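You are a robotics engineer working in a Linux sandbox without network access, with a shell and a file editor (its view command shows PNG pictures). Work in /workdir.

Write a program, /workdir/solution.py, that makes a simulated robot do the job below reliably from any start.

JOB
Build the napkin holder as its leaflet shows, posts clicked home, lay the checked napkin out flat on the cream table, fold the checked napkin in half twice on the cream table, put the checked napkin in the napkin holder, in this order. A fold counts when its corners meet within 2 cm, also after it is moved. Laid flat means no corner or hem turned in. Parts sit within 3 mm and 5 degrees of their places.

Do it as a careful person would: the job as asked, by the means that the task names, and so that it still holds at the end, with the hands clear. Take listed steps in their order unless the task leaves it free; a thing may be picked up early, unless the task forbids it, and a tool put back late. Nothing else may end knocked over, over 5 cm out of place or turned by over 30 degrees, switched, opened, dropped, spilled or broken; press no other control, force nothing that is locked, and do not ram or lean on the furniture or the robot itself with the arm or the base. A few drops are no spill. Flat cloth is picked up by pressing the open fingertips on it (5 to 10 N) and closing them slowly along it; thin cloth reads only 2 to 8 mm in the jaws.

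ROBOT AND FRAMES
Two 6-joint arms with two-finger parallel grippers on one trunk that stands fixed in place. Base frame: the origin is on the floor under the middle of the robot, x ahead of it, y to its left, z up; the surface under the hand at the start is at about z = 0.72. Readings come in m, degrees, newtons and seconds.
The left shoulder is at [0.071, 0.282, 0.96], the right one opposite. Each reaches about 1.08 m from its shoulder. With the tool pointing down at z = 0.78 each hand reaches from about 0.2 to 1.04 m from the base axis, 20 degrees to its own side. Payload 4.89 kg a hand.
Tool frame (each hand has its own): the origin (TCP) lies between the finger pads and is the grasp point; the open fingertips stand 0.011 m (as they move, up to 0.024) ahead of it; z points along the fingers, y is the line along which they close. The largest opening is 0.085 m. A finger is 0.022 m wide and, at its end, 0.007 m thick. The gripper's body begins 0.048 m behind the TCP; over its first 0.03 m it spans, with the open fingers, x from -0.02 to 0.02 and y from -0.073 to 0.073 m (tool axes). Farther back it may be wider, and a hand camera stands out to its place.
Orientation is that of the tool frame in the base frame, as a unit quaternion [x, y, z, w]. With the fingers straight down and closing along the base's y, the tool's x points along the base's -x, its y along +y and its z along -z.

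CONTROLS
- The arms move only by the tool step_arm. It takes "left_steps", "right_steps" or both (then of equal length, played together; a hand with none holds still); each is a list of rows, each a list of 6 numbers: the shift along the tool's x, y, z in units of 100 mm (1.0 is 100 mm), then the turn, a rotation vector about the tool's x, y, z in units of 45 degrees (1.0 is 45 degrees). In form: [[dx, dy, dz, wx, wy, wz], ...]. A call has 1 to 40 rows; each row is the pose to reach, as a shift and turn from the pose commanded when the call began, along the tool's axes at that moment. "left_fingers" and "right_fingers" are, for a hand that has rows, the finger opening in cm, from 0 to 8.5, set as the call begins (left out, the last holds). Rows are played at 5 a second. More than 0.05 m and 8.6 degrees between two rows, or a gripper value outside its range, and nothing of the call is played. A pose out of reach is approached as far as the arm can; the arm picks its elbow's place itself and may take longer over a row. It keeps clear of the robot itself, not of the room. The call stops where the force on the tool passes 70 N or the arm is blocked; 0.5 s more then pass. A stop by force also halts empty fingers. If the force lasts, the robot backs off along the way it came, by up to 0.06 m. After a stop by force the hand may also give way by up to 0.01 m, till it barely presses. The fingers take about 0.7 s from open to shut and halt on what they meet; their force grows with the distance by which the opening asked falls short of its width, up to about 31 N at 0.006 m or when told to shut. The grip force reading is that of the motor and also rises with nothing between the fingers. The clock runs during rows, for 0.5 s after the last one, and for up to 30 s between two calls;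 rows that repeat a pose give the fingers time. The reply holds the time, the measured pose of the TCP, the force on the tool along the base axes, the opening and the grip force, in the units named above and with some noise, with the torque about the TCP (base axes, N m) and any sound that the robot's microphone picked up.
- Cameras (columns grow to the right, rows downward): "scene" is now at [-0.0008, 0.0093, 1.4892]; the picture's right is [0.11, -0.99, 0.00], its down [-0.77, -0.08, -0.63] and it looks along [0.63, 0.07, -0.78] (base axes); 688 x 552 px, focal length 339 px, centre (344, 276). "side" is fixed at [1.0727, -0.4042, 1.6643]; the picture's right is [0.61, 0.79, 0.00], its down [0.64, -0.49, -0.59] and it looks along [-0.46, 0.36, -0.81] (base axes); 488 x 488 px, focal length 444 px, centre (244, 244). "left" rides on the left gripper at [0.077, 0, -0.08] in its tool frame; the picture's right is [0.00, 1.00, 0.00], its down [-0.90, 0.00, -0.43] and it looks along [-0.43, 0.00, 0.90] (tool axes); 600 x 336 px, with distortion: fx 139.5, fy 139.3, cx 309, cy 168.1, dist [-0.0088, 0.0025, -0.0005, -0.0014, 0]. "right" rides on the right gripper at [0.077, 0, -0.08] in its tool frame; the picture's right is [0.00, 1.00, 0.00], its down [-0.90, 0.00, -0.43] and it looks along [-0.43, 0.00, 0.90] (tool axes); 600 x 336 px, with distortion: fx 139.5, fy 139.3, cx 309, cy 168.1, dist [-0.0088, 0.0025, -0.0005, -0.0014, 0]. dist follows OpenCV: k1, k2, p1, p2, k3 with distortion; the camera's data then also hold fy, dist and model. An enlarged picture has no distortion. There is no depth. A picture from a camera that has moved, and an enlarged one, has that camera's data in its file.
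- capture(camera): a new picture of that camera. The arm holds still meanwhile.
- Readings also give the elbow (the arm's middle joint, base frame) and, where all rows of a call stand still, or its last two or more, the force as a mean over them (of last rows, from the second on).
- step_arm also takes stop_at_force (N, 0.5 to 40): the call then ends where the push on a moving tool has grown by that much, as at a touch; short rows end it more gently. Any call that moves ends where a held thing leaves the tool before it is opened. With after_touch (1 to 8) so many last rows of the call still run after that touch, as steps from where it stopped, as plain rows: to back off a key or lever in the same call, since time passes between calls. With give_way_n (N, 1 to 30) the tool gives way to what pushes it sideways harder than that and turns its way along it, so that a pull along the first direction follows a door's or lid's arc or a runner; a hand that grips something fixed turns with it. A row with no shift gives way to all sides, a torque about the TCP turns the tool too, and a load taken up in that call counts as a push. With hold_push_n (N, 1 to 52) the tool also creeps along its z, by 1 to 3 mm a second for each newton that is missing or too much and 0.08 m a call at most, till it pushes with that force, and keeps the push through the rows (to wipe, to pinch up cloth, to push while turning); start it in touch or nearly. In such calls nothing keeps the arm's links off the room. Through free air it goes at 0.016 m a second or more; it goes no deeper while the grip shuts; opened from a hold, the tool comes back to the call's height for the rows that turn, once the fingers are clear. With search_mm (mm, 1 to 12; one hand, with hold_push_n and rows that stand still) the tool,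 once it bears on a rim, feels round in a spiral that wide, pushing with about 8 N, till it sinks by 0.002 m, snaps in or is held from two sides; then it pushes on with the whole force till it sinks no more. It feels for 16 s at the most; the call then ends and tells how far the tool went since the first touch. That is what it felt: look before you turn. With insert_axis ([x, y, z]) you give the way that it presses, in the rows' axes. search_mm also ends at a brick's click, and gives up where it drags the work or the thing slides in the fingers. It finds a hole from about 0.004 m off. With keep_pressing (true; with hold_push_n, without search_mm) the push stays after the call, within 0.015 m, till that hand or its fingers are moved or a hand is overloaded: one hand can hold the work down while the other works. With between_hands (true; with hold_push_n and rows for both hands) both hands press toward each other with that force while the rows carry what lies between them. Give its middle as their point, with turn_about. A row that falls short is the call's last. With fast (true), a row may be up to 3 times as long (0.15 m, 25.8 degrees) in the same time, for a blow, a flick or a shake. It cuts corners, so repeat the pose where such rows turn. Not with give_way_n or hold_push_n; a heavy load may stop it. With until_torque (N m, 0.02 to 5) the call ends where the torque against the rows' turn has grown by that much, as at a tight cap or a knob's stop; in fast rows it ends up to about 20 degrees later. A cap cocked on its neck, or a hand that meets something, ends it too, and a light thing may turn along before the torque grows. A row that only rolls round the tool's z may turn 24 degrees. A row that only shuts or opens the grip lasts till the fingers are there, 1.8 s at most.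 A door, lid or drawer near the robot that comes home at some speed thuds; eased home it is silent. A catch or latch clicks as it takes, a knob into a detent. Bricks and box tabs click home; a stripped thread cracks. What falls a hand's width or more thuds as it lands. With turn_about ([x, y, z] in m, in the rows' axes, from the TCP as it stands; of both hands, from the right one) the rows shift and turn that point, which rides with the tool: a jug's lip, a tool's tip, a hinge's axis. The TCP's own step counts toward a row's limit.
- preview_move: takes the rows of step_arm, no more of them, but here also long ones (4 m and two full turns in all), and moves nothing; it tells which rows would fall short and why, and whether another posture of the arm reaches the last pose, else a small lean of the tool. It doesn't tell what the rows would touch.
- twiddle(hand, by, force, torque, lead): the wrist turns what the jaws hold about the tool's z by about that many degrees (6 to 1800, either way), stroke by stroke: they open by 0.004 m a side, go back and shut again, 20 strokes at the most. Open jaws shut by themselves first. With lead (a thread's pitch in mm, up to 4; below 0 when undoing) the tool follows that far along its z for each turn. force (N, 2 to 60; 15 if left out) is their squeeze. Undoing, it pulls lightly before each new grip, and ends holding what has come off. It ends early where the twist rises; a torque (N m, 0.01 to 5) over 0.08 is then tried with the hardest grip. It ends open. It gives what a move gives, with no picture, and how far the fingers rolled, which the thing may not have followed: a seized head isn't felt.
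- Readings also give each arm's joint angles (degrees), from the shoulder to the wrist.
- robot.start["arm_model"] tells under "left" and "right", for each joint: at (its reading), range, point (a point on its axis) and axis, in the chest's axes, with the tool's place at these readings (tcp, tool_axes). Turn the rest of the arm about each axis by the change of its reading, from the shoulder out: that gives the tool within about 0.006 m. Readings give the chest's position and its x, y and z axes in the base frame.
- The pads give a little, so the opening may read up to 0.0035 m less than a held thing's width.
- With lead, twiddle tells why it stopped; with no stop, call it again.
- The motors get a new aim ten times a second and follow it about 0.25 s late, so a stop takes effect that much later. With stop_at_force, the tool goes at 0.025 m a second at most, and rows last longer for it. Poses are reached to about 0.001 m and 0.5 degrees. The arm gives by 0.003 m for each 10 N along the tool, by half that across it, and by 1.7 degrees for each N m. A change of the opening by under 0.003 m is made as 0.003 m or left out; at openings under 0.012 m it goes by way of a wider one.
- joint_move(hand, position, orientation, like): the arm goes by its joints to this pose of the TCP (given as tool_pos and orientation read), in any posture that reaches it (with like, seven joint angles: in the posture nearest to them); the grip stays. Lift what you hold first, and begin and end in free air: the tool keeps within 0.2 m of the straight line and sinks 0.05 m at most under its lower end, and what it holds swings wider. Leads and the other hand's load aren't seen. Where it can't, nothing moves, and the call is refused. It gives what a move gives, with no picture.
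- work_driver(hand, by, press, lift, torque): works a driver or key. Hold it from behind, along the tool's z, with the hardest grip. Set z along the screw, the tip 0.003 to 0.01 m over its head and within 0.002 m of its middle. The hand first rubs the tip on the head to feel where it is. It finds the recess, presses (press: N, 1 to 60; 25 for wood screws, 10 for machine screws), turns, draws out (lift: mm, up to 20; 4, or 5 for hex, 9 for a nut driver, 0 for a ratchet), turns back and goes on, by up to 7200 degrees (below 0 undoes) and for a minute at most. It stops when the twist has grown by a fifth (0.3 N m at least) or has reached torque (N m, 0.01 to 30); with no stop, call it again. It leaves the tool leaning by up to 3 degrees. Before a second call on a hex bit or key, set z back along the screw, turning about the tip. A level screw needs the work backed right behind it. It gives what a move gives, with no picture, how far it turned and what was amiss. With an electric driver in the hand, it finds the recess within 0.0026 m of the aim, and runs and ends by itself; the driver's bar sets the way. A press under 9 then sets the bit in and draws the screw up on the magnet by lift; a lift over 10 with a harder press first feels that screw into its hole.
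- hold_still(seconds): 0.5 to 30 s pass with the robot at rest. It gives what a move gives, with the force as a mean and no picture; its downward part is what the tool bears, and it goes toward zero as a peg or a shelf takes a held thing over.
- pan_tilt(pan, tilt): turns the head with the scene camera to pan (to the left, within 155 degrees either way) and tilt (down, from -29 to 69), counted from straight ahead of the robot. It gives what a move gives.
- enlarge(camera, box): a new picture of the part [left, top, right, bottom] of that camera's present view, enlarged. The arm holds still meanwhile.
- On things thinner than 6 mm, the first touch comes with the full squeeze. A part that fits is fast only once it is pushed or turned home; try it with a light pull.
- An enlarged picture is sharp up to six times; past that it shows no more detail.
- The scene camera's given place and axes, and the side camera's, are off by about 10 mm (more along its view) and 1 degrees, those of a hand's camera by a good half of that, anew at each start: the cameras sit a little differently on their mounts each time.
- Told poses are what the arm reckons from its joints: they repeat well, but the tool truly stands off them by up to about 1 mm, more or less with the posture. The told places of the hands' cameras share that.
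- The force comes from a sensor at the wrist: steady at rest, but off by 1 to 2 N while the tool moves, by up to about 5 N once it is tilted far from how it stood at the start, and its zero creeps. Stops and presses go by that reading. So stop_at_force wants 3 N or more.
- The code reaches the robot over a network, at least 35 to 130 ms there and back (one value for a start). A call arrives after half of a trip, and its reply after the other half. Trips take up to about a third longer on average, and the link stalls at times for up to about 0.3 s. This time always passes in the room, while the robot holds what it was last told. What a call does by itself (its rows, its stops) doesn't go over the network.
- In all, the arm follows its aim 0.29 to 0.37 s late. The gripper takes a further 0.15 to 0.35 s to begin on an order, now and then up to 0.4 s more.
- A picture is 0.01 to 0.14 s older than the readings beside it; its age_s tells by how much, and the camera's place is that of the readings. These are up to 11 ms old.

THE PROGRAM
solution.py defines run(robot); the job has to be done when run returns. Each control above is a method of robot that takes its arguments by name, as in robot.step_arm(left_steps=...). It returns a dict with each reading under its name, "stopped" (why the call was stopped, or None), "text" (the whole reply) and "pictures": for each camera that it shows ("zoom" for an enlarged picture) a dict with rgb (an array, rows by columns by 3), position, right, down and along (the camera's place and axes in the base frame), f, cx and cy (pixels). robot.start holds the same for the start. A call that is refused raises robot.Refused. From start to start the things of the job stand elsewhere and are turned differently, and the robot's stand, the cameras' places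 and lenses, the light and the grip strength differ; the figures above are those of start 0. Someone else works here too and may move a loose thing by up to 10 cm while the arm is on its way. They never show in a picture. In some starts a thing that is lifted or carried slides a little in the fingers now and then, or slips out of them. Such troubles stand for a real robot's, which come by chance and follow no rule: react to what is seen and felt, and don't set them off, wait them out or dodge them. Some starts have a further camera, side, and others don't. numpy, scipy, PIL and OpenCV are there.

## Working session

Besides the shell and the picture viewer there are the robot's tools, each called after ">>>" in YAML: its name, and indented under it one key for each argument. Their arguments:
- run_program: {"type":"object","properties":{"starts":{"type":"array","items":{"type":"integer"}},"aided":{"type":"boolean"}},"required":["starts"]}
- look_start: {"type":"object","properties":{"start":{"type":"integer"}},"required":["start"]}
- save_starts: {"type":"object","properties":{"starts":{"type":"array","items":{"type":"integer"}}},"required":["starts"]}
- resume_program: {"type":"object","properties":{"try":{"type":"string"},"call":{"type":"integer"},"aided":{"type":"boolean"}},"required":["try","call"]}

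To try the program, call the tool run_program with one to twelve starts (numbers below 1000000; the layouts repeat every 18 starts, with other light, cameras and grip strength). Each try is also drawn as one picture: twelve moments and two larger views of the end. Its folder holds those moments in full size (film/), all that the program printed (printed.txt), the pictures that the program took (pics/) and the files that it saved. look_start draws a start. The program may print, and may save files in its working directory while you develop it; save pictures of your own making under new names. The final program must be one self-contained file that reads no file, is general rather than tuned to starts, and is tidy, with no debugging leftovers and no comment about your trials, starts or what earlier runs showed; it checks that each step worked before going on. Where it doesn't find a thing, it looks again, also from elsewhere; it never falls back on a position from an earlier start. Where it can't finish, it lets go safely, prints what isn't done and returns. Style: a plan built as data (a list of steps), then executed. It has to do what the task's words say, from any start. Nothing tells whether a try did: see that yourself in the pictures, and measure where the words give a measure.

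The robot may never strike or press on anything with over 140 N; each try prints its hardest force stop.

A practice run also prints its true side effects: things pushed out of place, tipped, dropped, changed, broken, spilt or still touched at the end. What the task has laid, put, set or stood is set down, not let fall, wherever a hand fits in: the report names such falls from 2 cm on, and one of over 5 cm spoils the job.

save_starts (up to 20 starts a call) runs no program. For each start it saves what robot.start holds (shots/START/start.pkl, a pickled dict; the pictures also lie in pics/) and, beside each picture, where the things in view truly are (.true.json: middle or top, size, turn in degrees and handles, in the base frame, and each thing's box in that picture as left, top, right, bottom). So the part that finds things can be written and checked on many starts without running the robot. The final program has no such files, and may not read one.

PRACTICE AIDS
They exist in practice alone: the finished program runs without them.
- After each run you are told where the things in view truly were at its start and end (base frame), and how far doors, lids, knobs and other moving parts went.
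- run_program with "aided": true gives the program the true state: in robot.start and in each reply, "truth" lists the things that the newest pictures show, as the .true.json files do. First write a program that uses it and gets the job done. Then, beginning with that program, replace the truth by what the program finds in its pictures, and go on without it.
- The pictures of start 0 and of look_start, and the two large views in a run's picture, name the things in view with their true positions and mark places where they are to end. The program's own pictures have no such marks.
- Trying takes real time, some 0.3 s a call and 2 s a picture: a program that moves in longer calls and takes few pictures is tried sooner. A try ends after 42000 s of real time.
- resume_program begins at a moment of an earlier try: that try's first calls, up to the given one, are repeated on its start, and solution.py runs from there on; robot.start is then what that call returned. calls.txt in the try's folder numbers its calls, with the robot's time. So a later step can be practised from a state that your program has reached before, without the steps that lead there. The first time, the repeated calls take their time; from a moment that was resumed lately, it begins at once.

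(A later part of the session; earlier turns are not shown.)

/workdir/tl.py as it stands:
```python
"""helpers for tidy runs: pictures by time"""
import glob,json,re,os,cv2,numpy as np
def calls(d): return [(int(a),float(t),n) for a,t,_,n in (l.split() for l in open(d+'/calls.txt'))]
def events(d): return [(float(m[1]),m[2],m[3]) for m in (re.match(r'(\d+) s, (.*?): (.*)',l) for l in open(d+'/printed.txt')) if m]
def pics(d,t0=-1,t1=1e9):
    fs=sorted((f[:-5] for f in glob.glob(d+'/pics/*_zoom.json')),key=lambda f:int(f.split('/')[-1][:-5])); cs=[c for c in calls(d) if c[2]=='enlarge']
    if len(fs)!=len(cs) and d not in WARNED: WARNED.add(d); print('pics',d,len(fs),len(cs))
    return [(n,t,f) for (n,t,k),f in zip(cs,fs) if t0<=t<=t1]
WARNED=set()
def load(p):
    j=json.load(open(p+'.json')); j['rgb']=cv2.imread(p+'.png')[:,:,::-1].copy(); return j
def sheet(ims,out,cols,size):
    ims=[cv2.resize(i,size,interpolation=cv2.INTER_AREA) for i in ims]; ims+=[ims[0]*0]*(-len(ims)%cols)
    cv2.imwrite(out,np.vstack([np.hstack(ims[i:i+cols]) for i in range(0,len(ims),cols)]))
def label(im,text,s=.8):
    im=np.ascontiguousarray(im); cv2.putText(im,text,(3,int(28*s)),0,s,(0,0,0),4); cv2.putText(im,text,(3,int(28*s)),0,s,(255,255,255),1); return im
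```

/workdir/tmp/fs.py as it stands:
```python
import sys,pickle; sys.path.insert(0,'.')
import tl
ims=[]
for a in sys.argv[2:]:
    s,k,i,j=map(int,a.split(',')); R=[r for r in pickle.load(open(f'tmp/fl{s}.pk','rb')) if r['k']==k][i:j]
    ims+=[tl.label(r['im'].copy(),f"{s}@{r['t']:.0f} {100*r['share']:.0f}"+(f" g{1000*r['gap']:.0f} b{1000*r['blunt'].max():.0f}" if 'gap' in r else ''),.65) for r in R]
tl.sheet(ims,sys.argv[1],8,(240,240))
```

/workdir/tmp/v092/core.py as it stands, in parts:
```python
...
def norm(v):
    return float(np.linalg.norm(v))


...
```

View /workdir/tmp/k1.png

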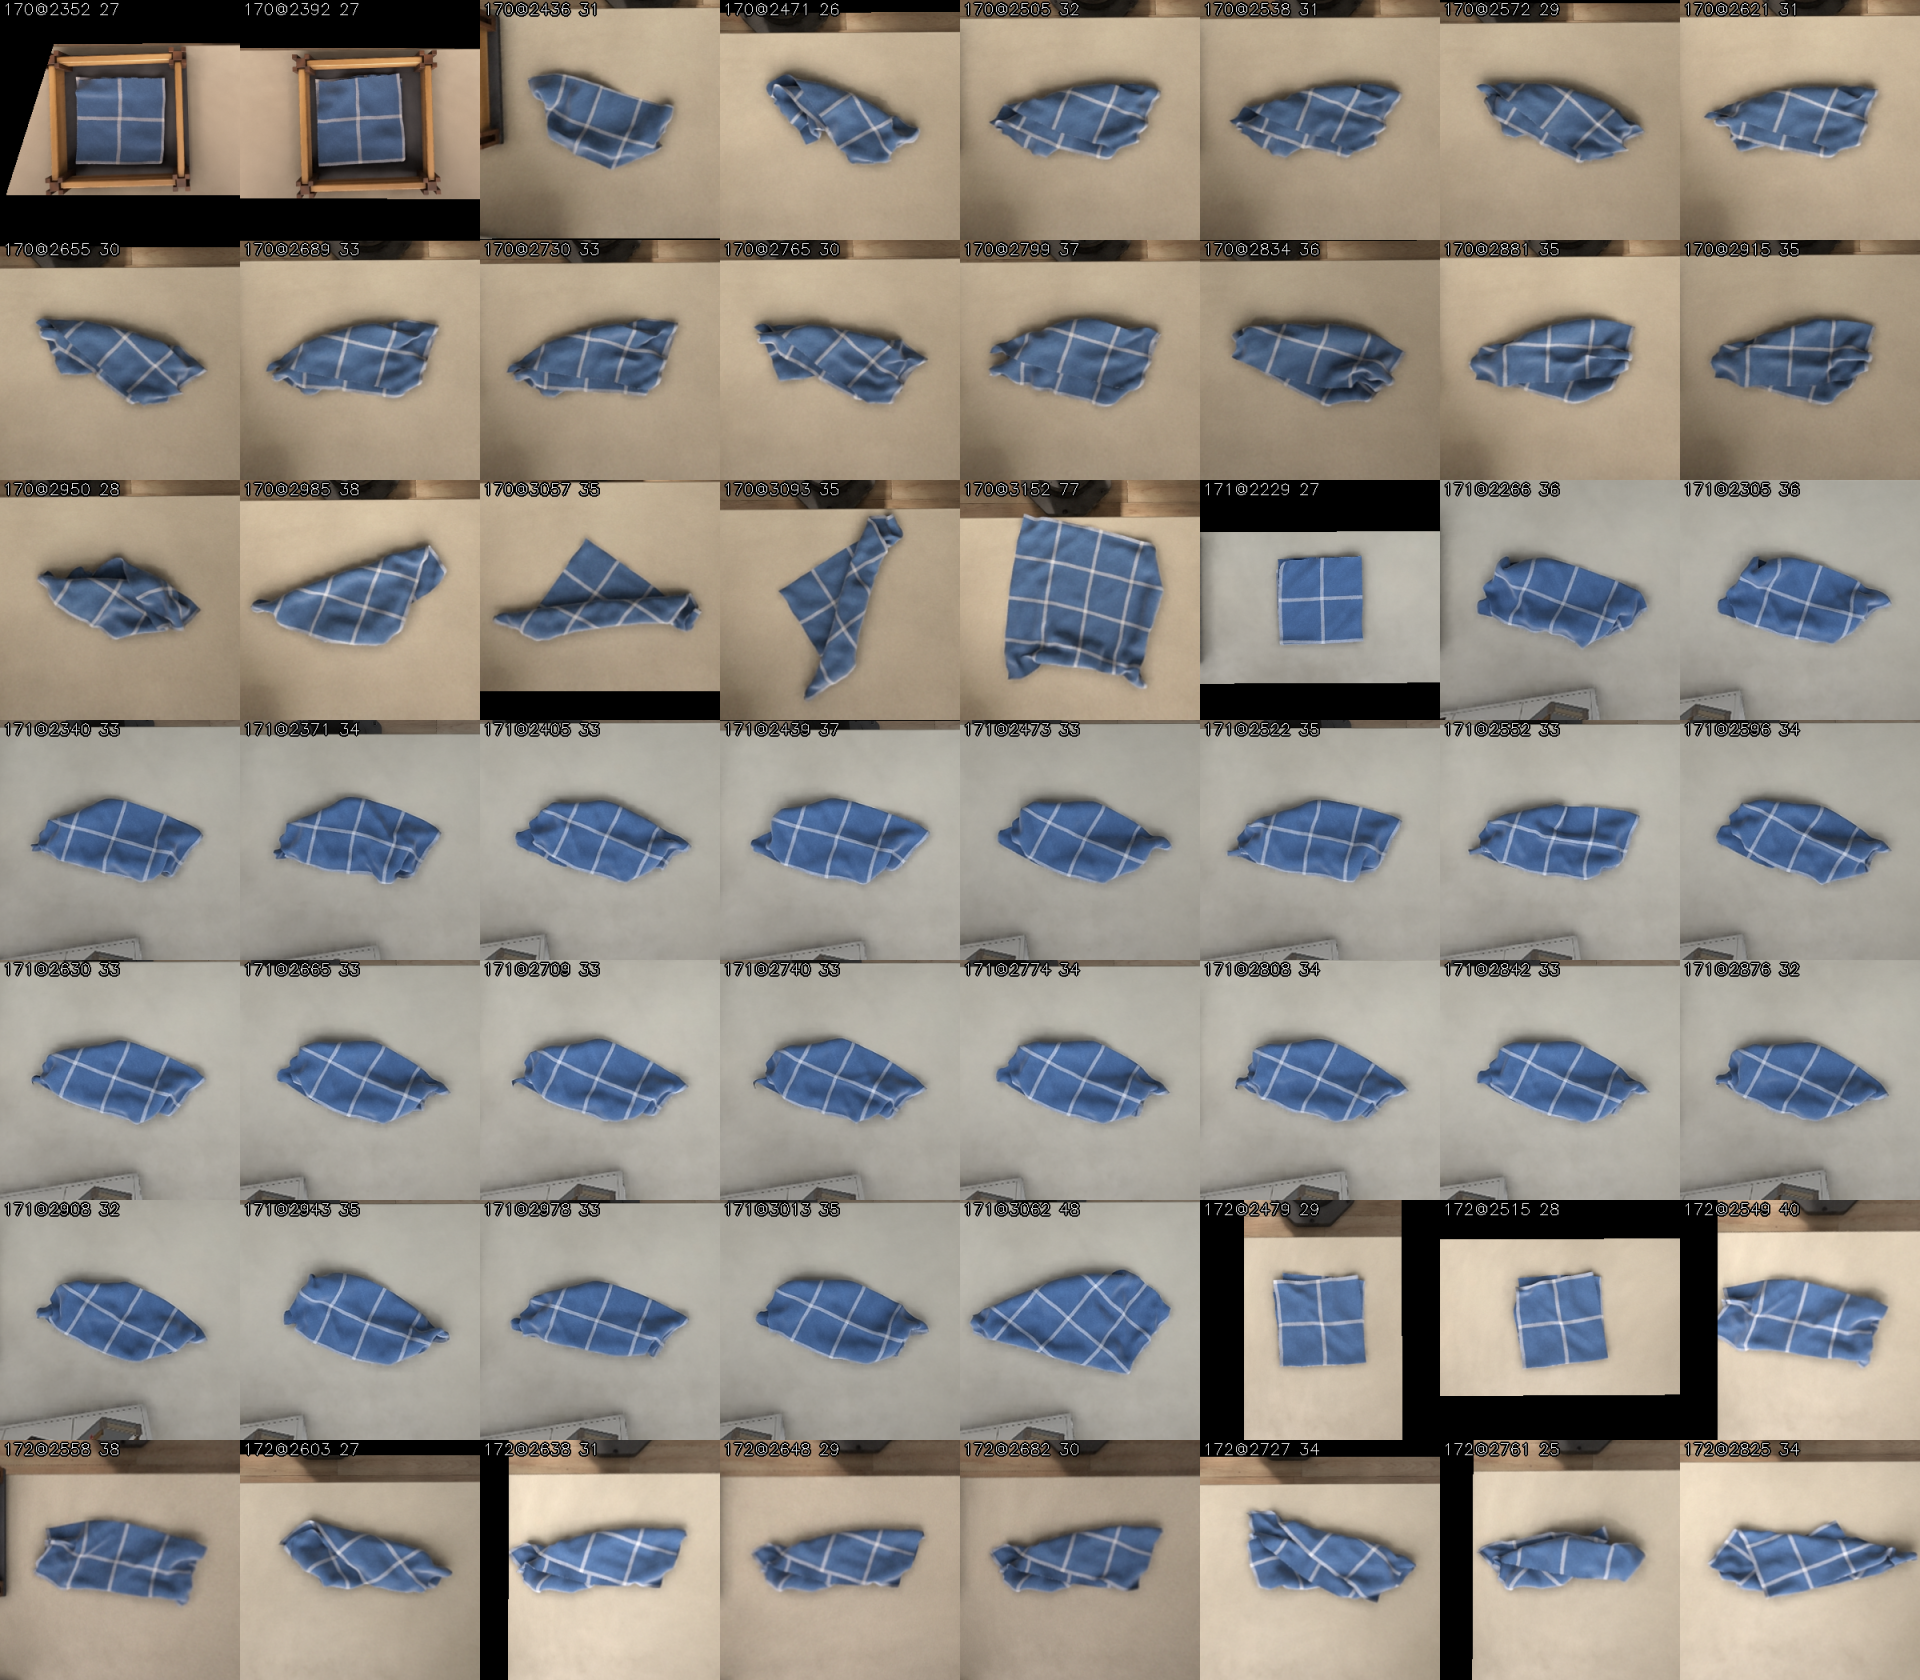

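View /workdir/tmp/k2.png

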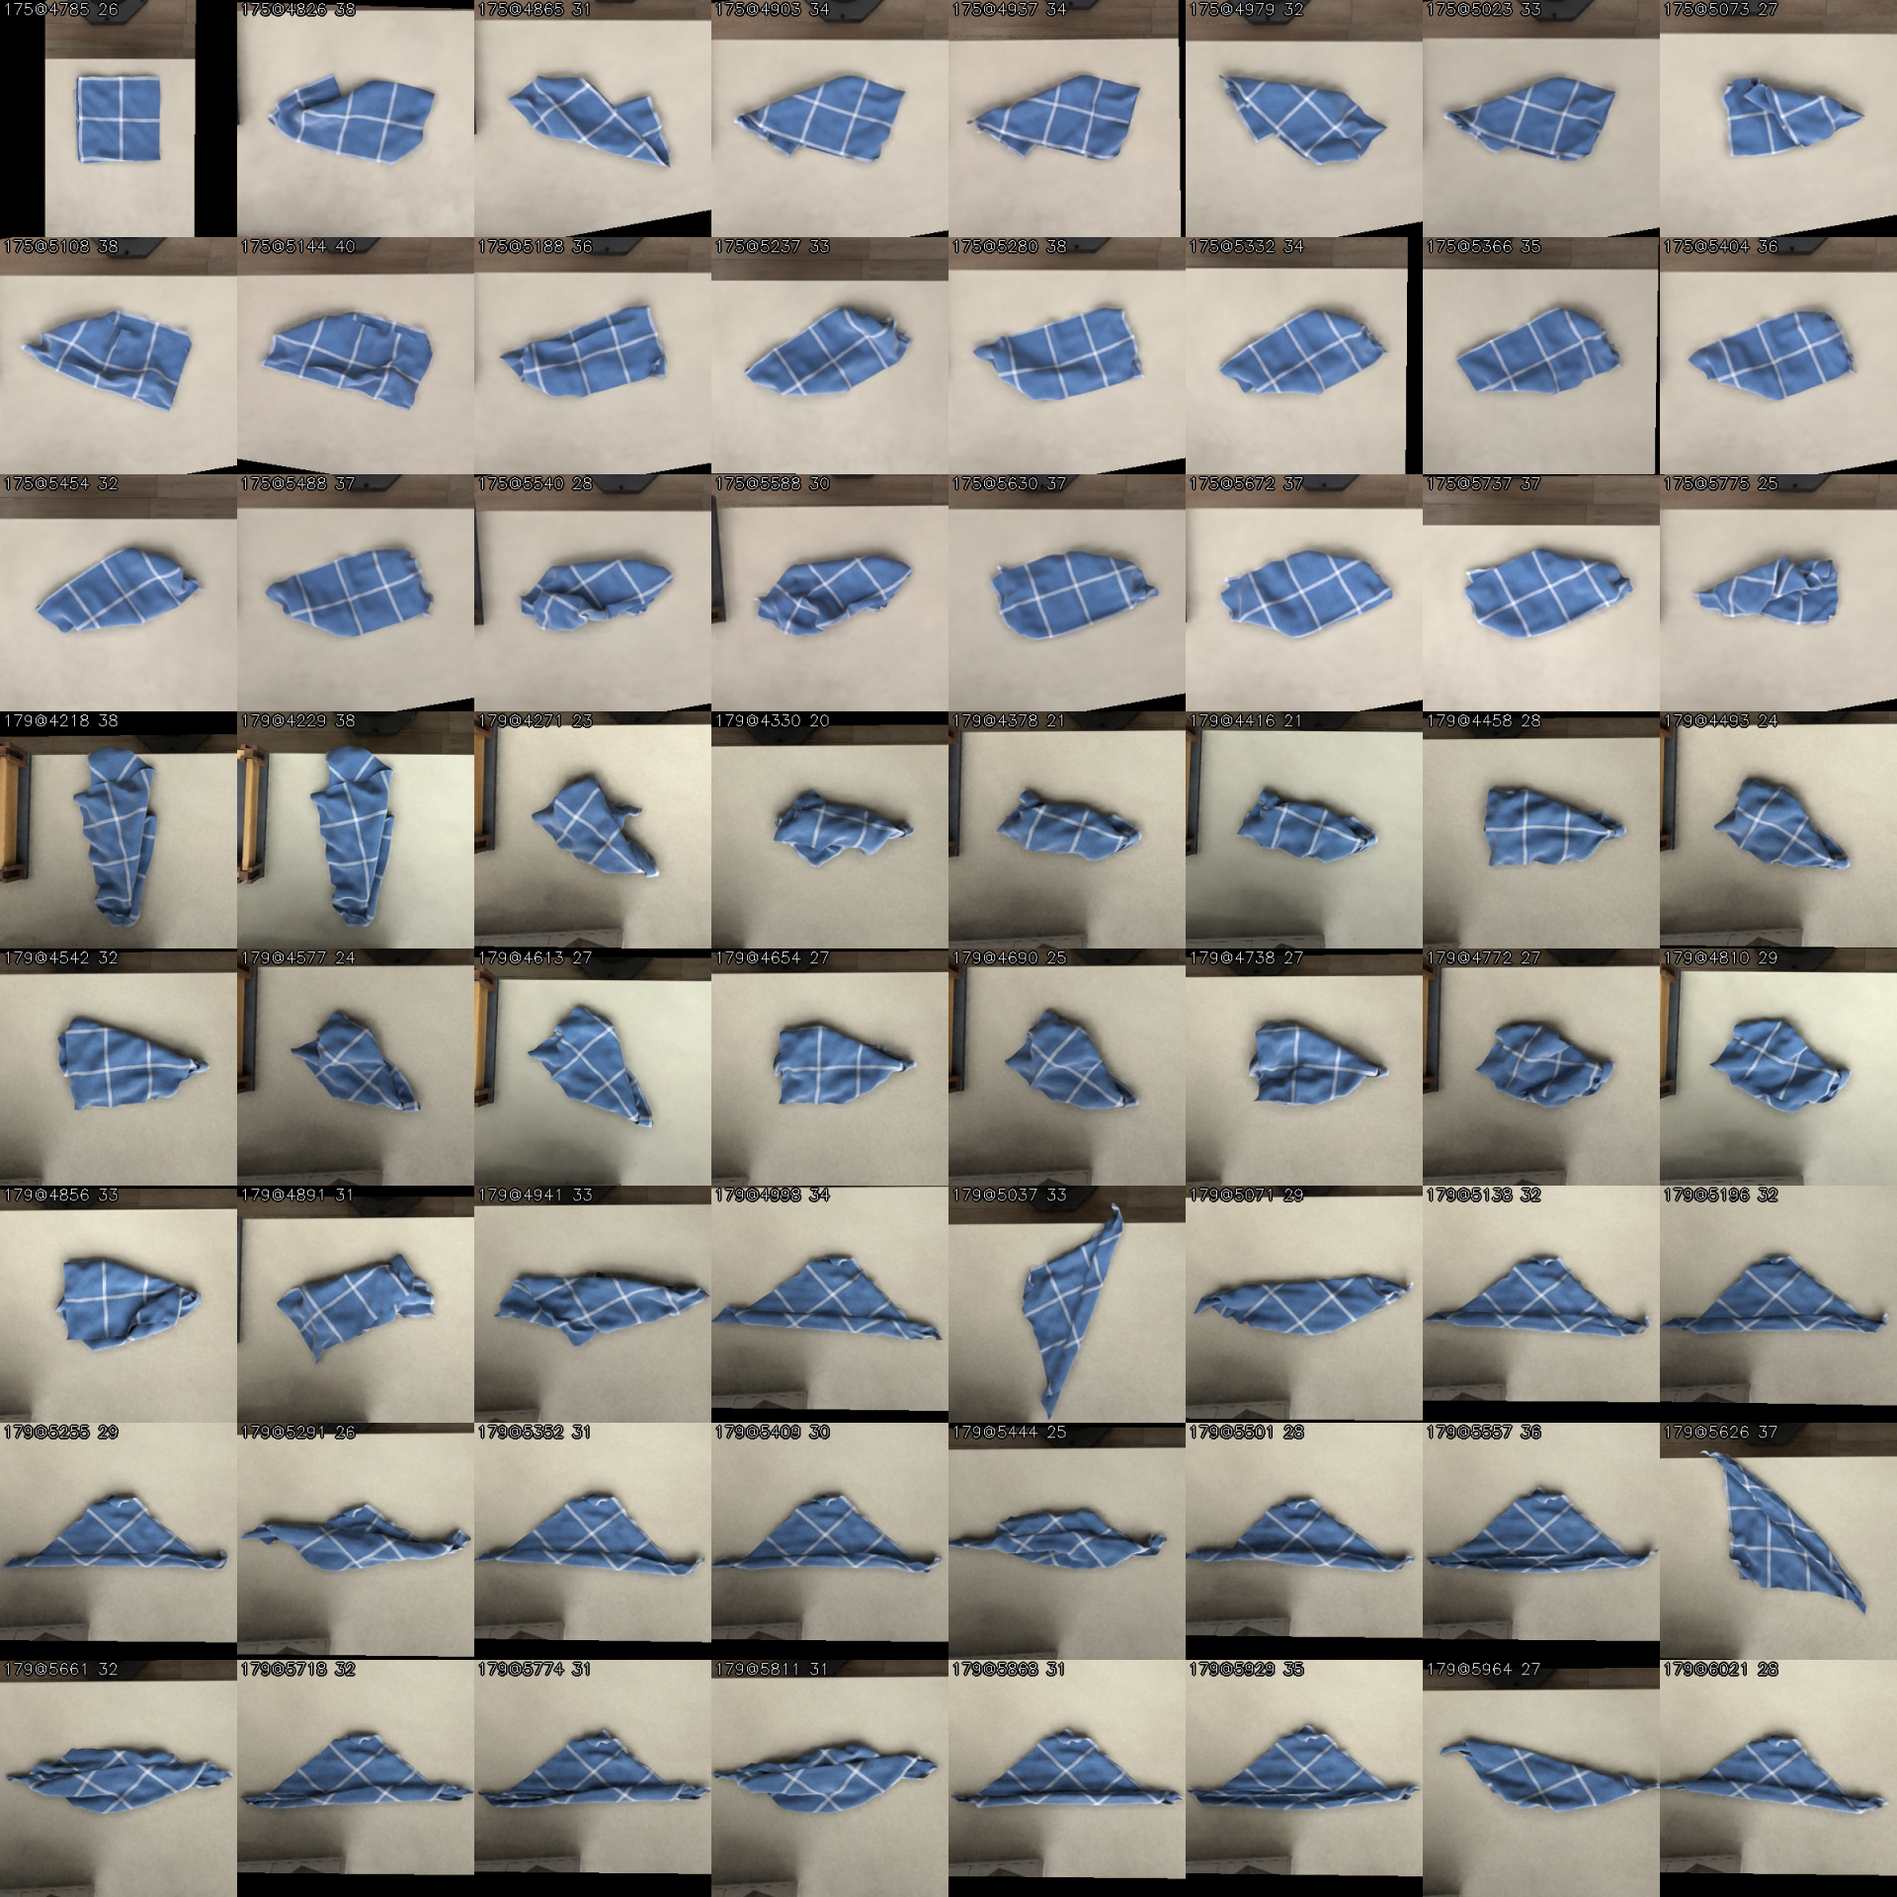

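```bash
cd /workdir; python3 tmp/fs.py tmp/k1.png 168,0,6,10 168,0,16,20 168,2,6,10 168,2,12,17 169,1,9,23 169,1,48,55 169,2,4,11 169,3,8,11 171,0,16,22 170,2,33,41 179,1,11,19; sed -i 's/8,(240,240)/7,(280,280)/' tmp/fs.py; python3 tmp/fs.py tmp/k1.png 168,0,6,10 168,0,16,19 168,2,6,10 168,2,14,17 169,1,9,23 169,1,48,55 169,2,4,11;  python3 tmp/fs.py tmp/k2.png 169,3,8,11 171,0,18,22 170,2,33,40 179,1,12,19 179,2,13,20 172,2,16,23 173,2,12,19
```

```text
(no output)
```

View /workdir/tmp/k1.png

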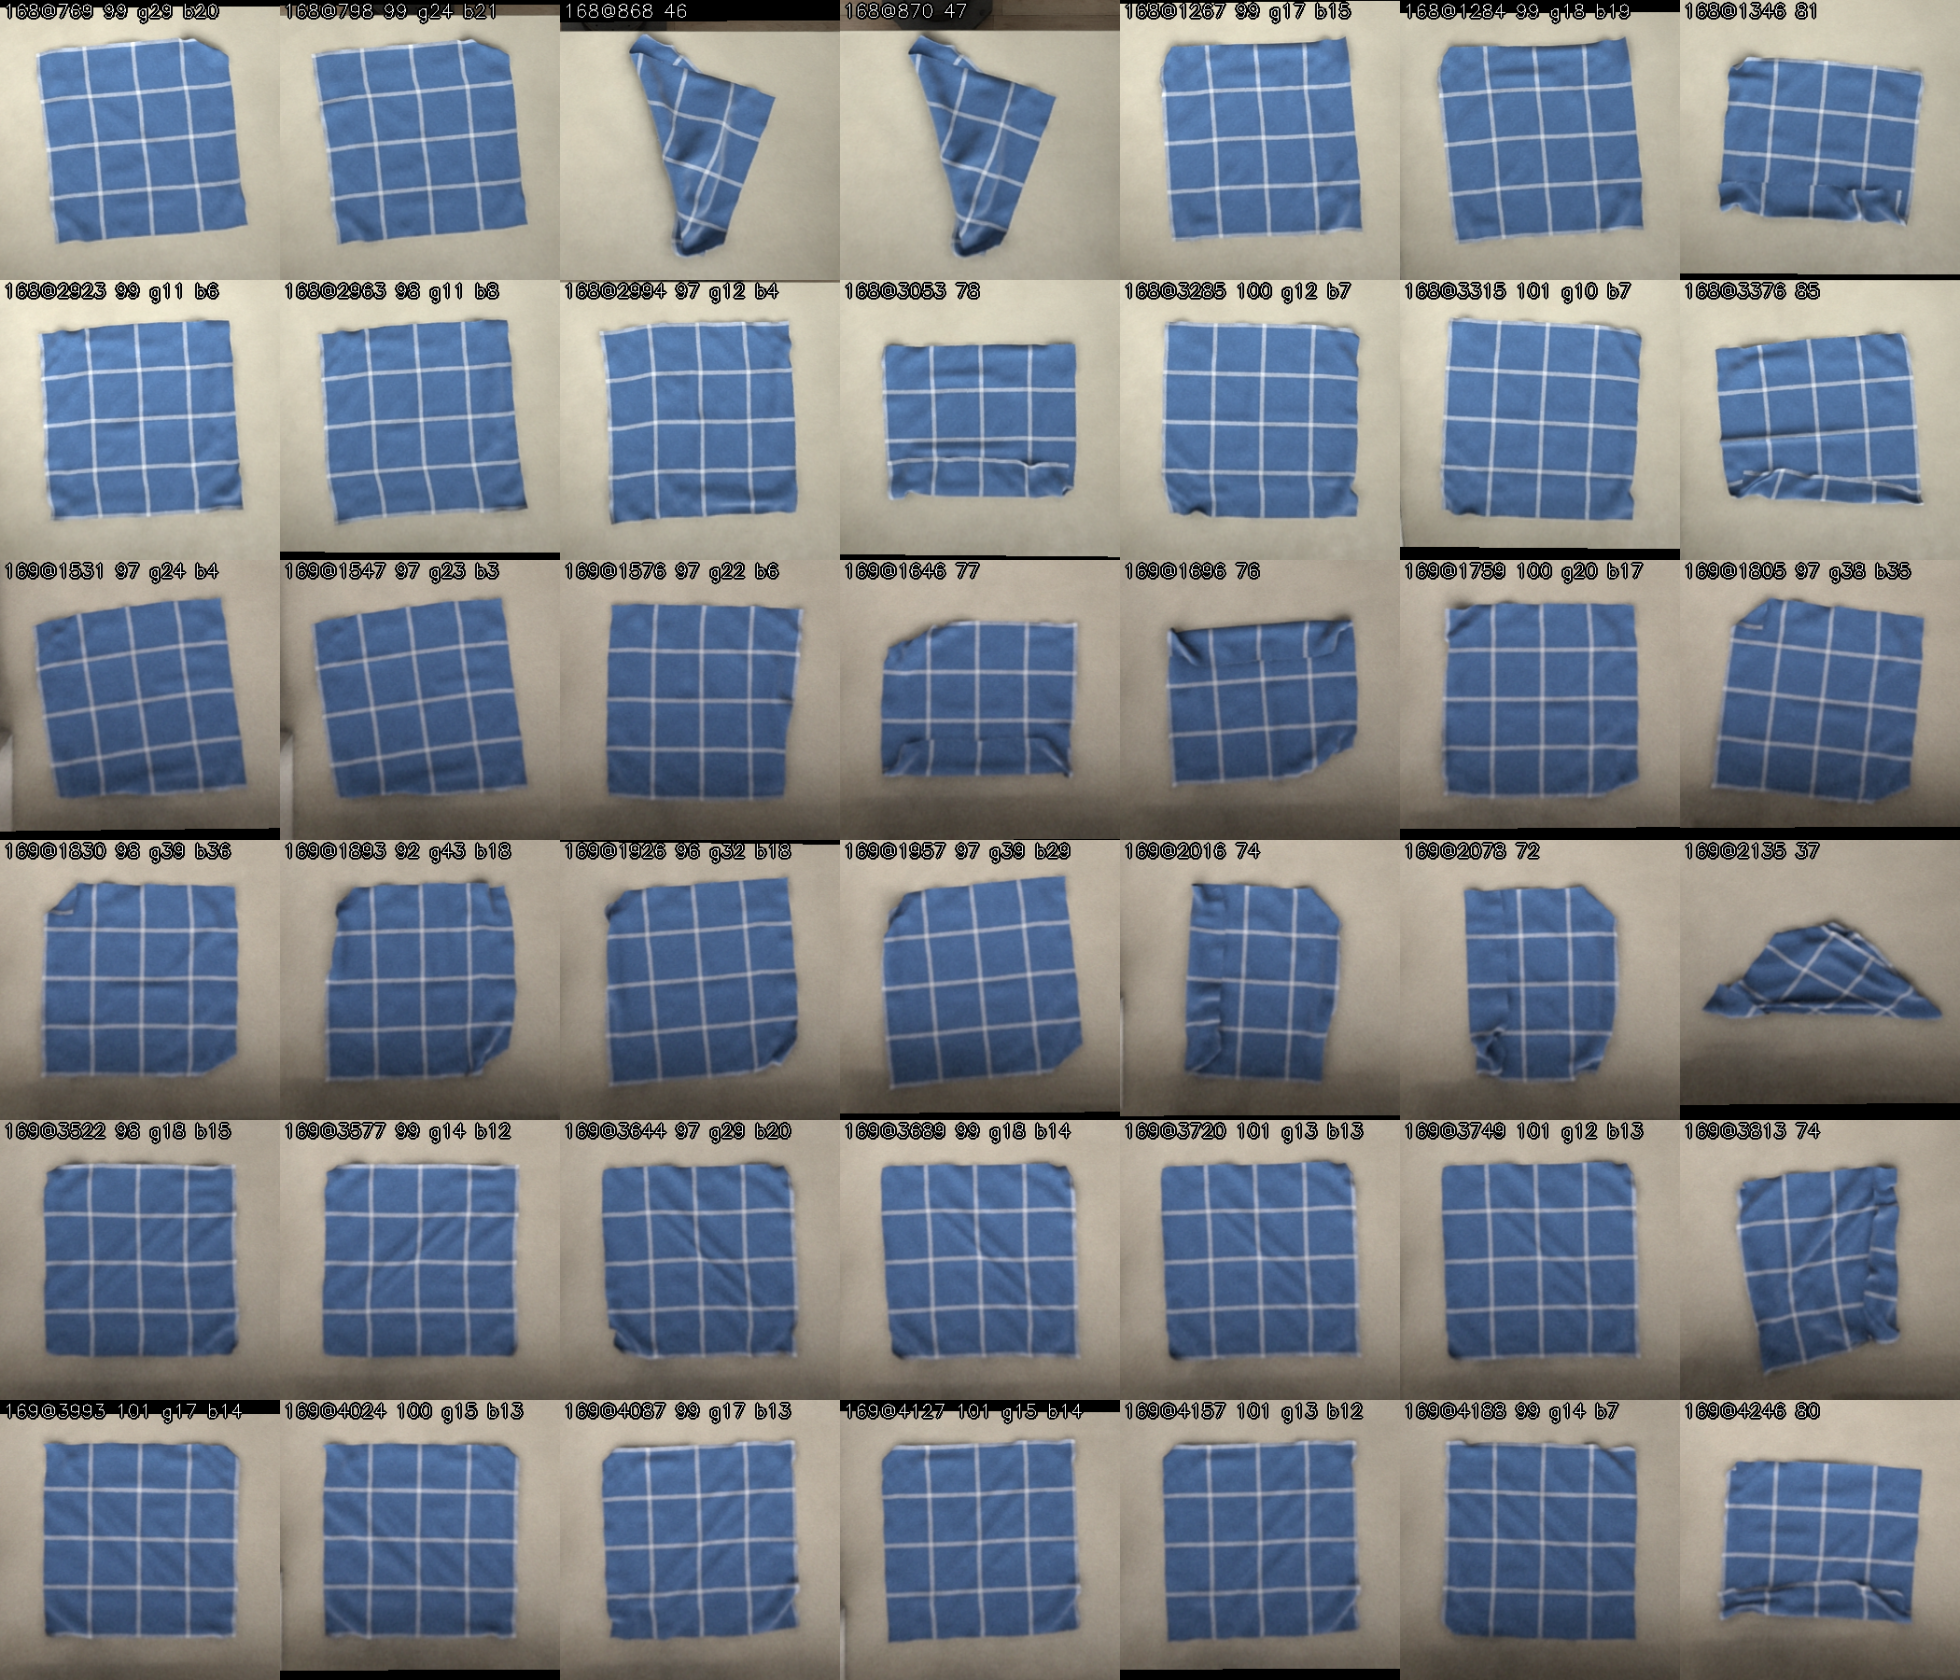

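View /workdir/tmp/k2.png

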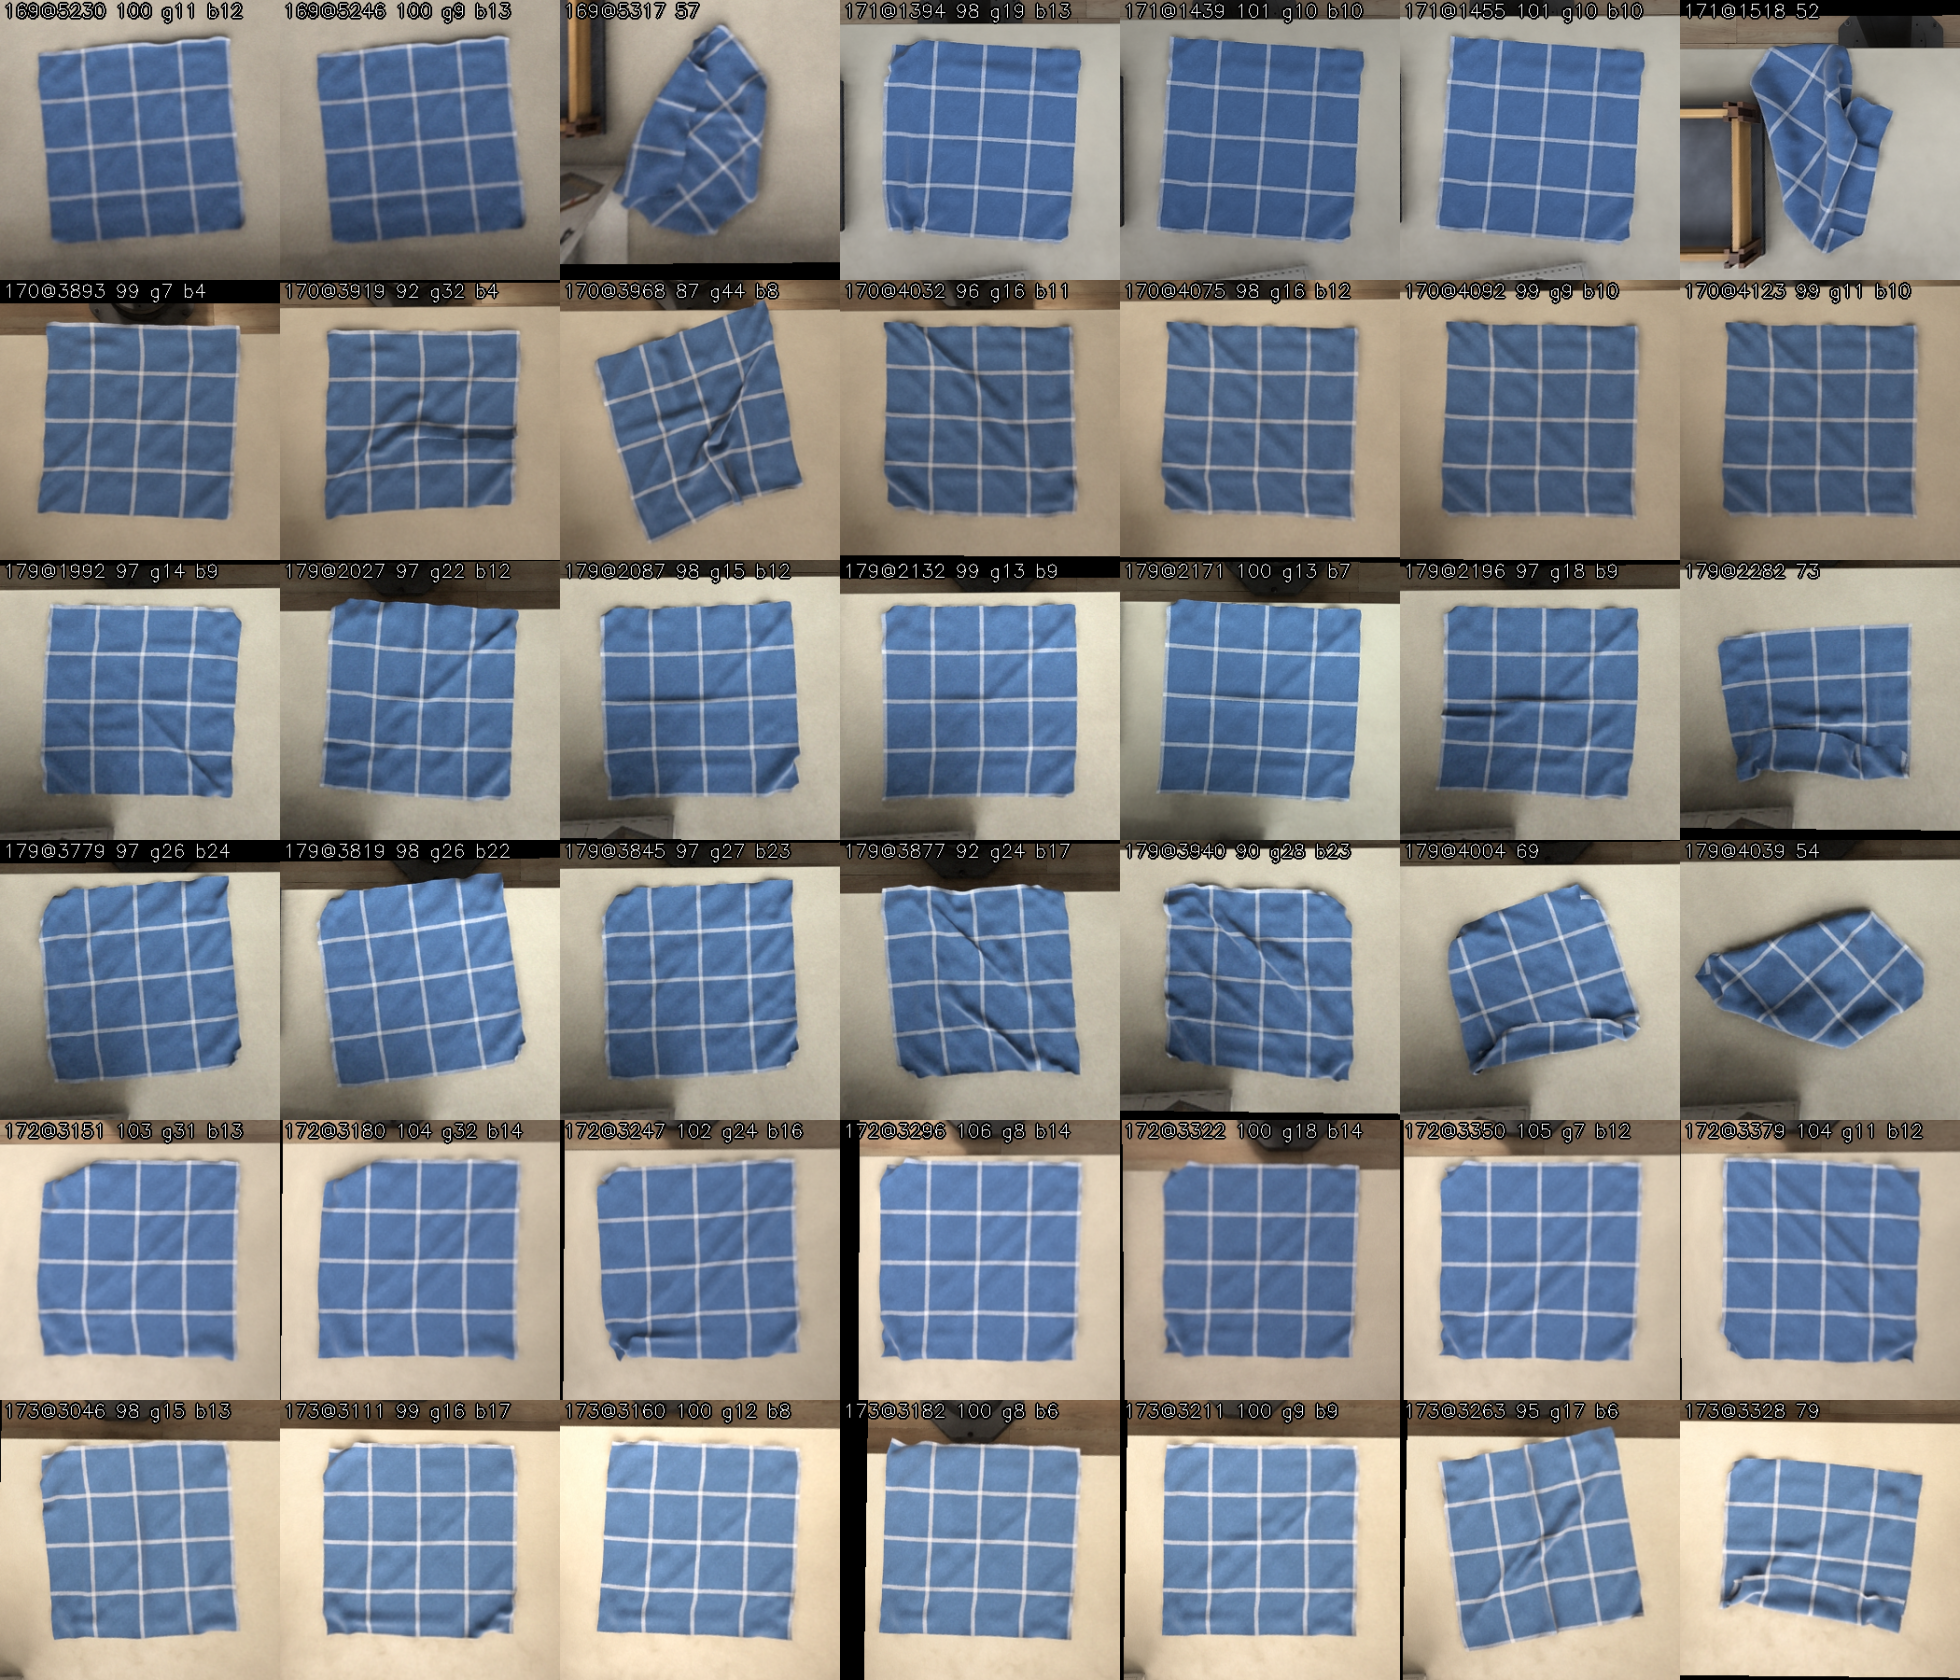

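```bash
cd /workdir; cat > tmp/ld.py <<'E'
import glob,pickle,numpy as np
from numpy.linalg import norm
last=None
for f in sorted(glob.glob('runs/091*/t*.pk')):
    m=pickle.load(open(f,'rb')); c=np.array(m['corners']); tag=f.split('_')[-1][:-3]; T=m['tools']
    if not m['hems'] or tag in('thin',): continue
    l,r=T['left'][:3,3],T['right'][:3,3]; h=(l-r); h[2]=0; h/=norm(h); mid=(l+r)/2; h*=np.sign(h@(c.mean(0)-mid)); u=c.mean(0)-mid; u-=h*(h@u)
    if tag in('loose','shut'): u[2]=0
    u/=norm(u); d=c-c.mean(0)
    if tag=='shut': print(); print(f[14:23],'L' if h[1]>0 else 'R',end=' '); continue
    print(f"{tag} {1000*max(norm(a-b) for a in c for b in c):.0f}",end=' ')
    if tag!='end': print('u',(d@u*1000).round().astype(int),'h',(d@h*1000).round().astype(int),end=' | ')
E
python3 tmp/ld.py
```

```text
shut0 308 u [-5  1  2  2] h [ 1 -2  0  1] | end0 14 u [ 1 -3 -3  4] h [ 7 -3 -2 -2] | end1 14 u [ 1 -3 -3  4] h [ 7 -3 -2 -2] | end2 14 u [ 1 -3 -2  4] h [ 7 -3 -2 -3] | thin0 314 u [-9 -8 12  6] h [ 6  3 -7 -2] | thin0 310 u [-41 -40  45  36] h [  9   8 -11  -5] | thin0 305 u [-49 -48  54  44] h [  9   8 -11  -6] | thin0 300 u [-26 -25  29  21] h [ 5  4 -6 -3] | shut0 298 u [-43 -42  47  38] h [ 8  7 -9 -7] | shut0 302 u [ 23 -16 -26  20] h [ 1  3  2 -6] | end0 18 u [  6   4 -11   1] h [ 1 -3  3  0] | end1 18 u [  6   4 -11   1] h [ 1 -3  3  0] | end2 18 u [  6   4 -11   1] h [ 1 -3  2  0] | thin0 309 u [ 1 -1 -1  1] h [-6  2  2  1] | thin0 311 u [ 8 -8 -8  8] h [-9  5  5 -1] | shut0 302 u [ 4 -4 -4  4] h [-8  5  3 -1] | end0 11 u [ 1  2 -1 -1] h [-2  1 -3  4] | end1 11 u [ 1  2 -1 -1] h [-2  1 -3  4] | end2 11 u [ 2  2 -3 -1] h [-2  1 -3  4] | thin0 307 u [ 0 -1 -4  4] h [ 4  3  2 -8] | shut0 294 u [-27 -28  24  32] h [  8   5  -2 -12] | end0 20 u [ 3 -1 -1 -1] h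 [ 0  0  9 -9] | end1 20 u [ 3 -1 -1 -1] h [ 0  0  9 -9] | end2 20 u [ 4 -1 -2 -1] h [-1  0 10 -9] | thin0 299 u [11 -9 -9  7] h [ 3 -2 -6  5] | thin0 292 u [-21  23  23 -26] h [ 2 -1 -4  3] | thin0 292 u [-15  18  16 -19] h [-1  1  1 -1] | thin0 297 u [-18  22  20 -24] h [-1  0  0  1] | thin0 295 u [ -5   9   8 -11] h [-4  3  3 -1] | shut0 295 u [ 43 -41 -41  39] h [-4  0  8 -4] | thin0 308 u [ 19 -14 -26  22] h [ 8 -7 -2  0] | thin0 298 u [ 22 -18 -30  26] h [ 8 -9  0  1] | thin0 283 u [ 21 -16 -29  23] h [  8 -11   1   3] | thin0 290 u [ 39 -32 -45  39] h [ 4 -7  4 -1] | thin0 283 u [ 41 -34 -48  42] h [ 3 -7  5 -1] | thin0 293 u [ 12  -7 -20  14] h [  9 -12  -1   3] | thin0 298 u [ 20 -15 -26  21] h [  8 -11   1   2] | thin0 290 u [-6 11  2 -6] h [  7 -10   2   0] | thin0 291 u [-5 10  1 -5] h [ 5 -8  4 -1] | thin0 291 u [-3  7 -3 -2] h [ 6 -9  3  0] | thin0 307 u [-7  7  4 -4] h [-2  0  2 -1] | shut0 304 u [-27  27  24 -24] h [-1  0  1  0] | end0 19 u [-1  0  1 -1] h [ 2 -2 -8  8] | end1 19 u [-1  0  1 -1] h [ 2 -2 -8  8] | end2 19 u [0 1 0 0] h [ 2 -2 -7  8] | thin0 321 u [-6  4  7 -6] h [  5   6  -1 -11] | thin0 306 u [-33  33  38 -39] h [13 -1 -3 -9] | shut0 302 u [-4  4  6 -6] h [  8   2   3 -13] | end0 15 u [ 0 -1  4 -3] h [ 2  5  2 -9] | end1 15 u [ 0 -1  4 -3] h [ 2  5  2 -9] | end2 15 u [ 1 -1  4 -4] h [ 2  5  2 -9] | thin0 312 u [ 2  2  0 -4] h [ 5  0 -3 -1] | shut0 306 u [  9  10  -8 -11] h [ 3 -1 -1 -2] | end0 12 u [-1  1  1 -2] h [ 6 -2 -1 -3] | end1 12 u [-1  1  1 -2] h [ 6 -2 -1 -3] | end2 12 u [-1  1  2 -1] h [ 6 -2 -1 -3] | thin0 309 u [ 24  12 -19 -17] h [-3 -3  2  4] | thin0 304 u [ 2 -6  1  2] h [-3 -4  2  5] | thin0 297 u [ 16  10 -13 -13] h [-2 -4  4  2] | thin0 302 u [ 5  0 -3 -2] h [-8 -8  9  7] | thin0 305 u [-2 -7  4  5] h [-6 -7  6  6] | shut0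 293 u [-30 -33  32  32] h [10  5 -8 -8] | end0 25 u [ 4 -6  2  0] h [  1  11   0 -12] | end1 25 u [ 4 -6  2  0] h [  1  11   0 -12] | end2 25 u [ 5 -6  2 -1] h [  1  12   0 -12] | thin0 305 u [ 29 -28 -32  30] h [-5 -8  9  5] | thin0 304 u [ 29 -27 -31  29] h [ -2 -11   6   7] | thin0 300 u [ 20 -19 -21  21] h [  0 -11   4   7] | thin0 300 u [ 22 -22 -25  25] h [-3 -9  7  5] | thin0 297 u [ 23 -22 -25  25] h [-2 -9  7  4] | thin0 287 u [ 54 -52 -55  52] h [ -4 -11  12   2] | thin0 288 u [ 43 -41 -43  42] h [ -4 -11  12   3] | shut0 284 u [ 30 -30 -31  31] h [ -2 -13  10   4] | end0 17 u [-4 -3  9 -2] h [ 4 -3  4 -5] | end1 17 u [-4 -3  9 -2] h [ 4 -3  4 -5] | end2 17 u [-4 -4  9 -2] h [ 5 -3  3 -5] | thin0 315 u [-22  20  25 -22] h [  7  10  -3 -15] | thin0 322 u [-25  22  27 -24] h [  5  11  -6 -10] | thin0 313 u [-32  28  35 -32] h [ 5  4 -6 -3] | thin0 320 u [-26  23  28 -26] h [ 4  6 -6 -4] | shut0 305 u [ 21 -21 -21  21] h [-1  9 -1 -8] | end0 21 u [-8 -1  7  2] h [  5  11  -6 -10] | end1 21 u [-8 -1  7  2] h [  5  11  -6 -10] | end2 21 u [-7 -1  7  2] h [  5  11  -7 -10] | thin0 304 u [ 25 -15 -22  12] h [-1  2  3 -4] | shut0 300 u [ 16  -6 -13   4] h [ 2  0  1 -2] | end0 22 u [  0   7   5 -12] h [-5  4 -2  4] | end1 22 u [  0   7   5 -12] h [-5  4 -2  4] | end2 22 u [  0   8   4 -12] h [-5  4 -2  4] | thin0 312 u [-11  -9   4  16] h [ 0  4 -1 -3] | shut0 304 u [-7 -5  1 11] h [ 1  4 -3 -3] | end0 14 u [ 1 -2  0  0] h [-1  1  6 -7] | end1 14 u [ 1 -2  0  0] h [-1  1  6 -7] | end2 14 u [ 1 -2  0  0] h [-1  1  6 -7] | shut0 304 u [ 17 -15 -15  12] h [-2  3  0 -1] | end0 5 u [ 1  0 -2  1] h [ 0 -2 -1  2] | end1 5 u [ 1  0 -2  1] h [ 0 -2 -1  2] | end2 5 u [ 1  0 -2  1] h [ 0 -2 -1  2] | thin0 310 u [-42  36  40 -34] h [ 5  0 -8  3] | shut0 299 u [-28  22  25 -19] h [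 0  2 -1 -1] | end0 19 u [-8  3  3  1] h [-1  6 -4 -2] | end1 19 u [-8  3  3  1] h [-1  6 -4 -2] | end2 19 u [-7  2  3  2] h [ 0  7 -4 -2] | thin0 306 u [-15  13  16 -14] h [ 1  1  2 -4] | thin0 304 u [-12  11  12 -11] h [ 0  1  3 -4] | shut0 303 u [-23  21  23 -21] h [ 2 -2  1 -1] | end0 20 u [-4  3  4 -3] h [-4 -4 -2 10] | end1 20 u [-4  3  4 -3] h [-4 -4 -2 10] | end2 20 u [-5  2  4 -2] h [-4 -3 -2 10] | shut0 300 u [ 42 -38 -36  32] h [ -8   2  15 -10] | thin0 308 u [-2  7 -4 -2] h [-5  3  1  2] | shut0 303 u [ 10  -7 -14  11] h [-7  6  2 -1] | end0 12 u [ 0  0  1 -1] h [ 2  0 -3  1] | end1 12 u [ 0  0  1 -1] h [ 2  0 -3  1] | end2 12 u [ 0  1  0 -1] h [ 2  0 -3  1] | thin0 309 u [-22 -20  24  18] h [-3  2 -1  3] | shut0 306 u [  5   9  -4 -10] h [-8 -4  4  7] | end0 16 u [-3  0 -1  4] h [ 3  0 -1 -3] | end1 16 u [-3  0 -1  4] h [ 3  0 -1 -3] | end2 16 u [-3  0  0  3] h [ 3  0 -1 -3] | 
```

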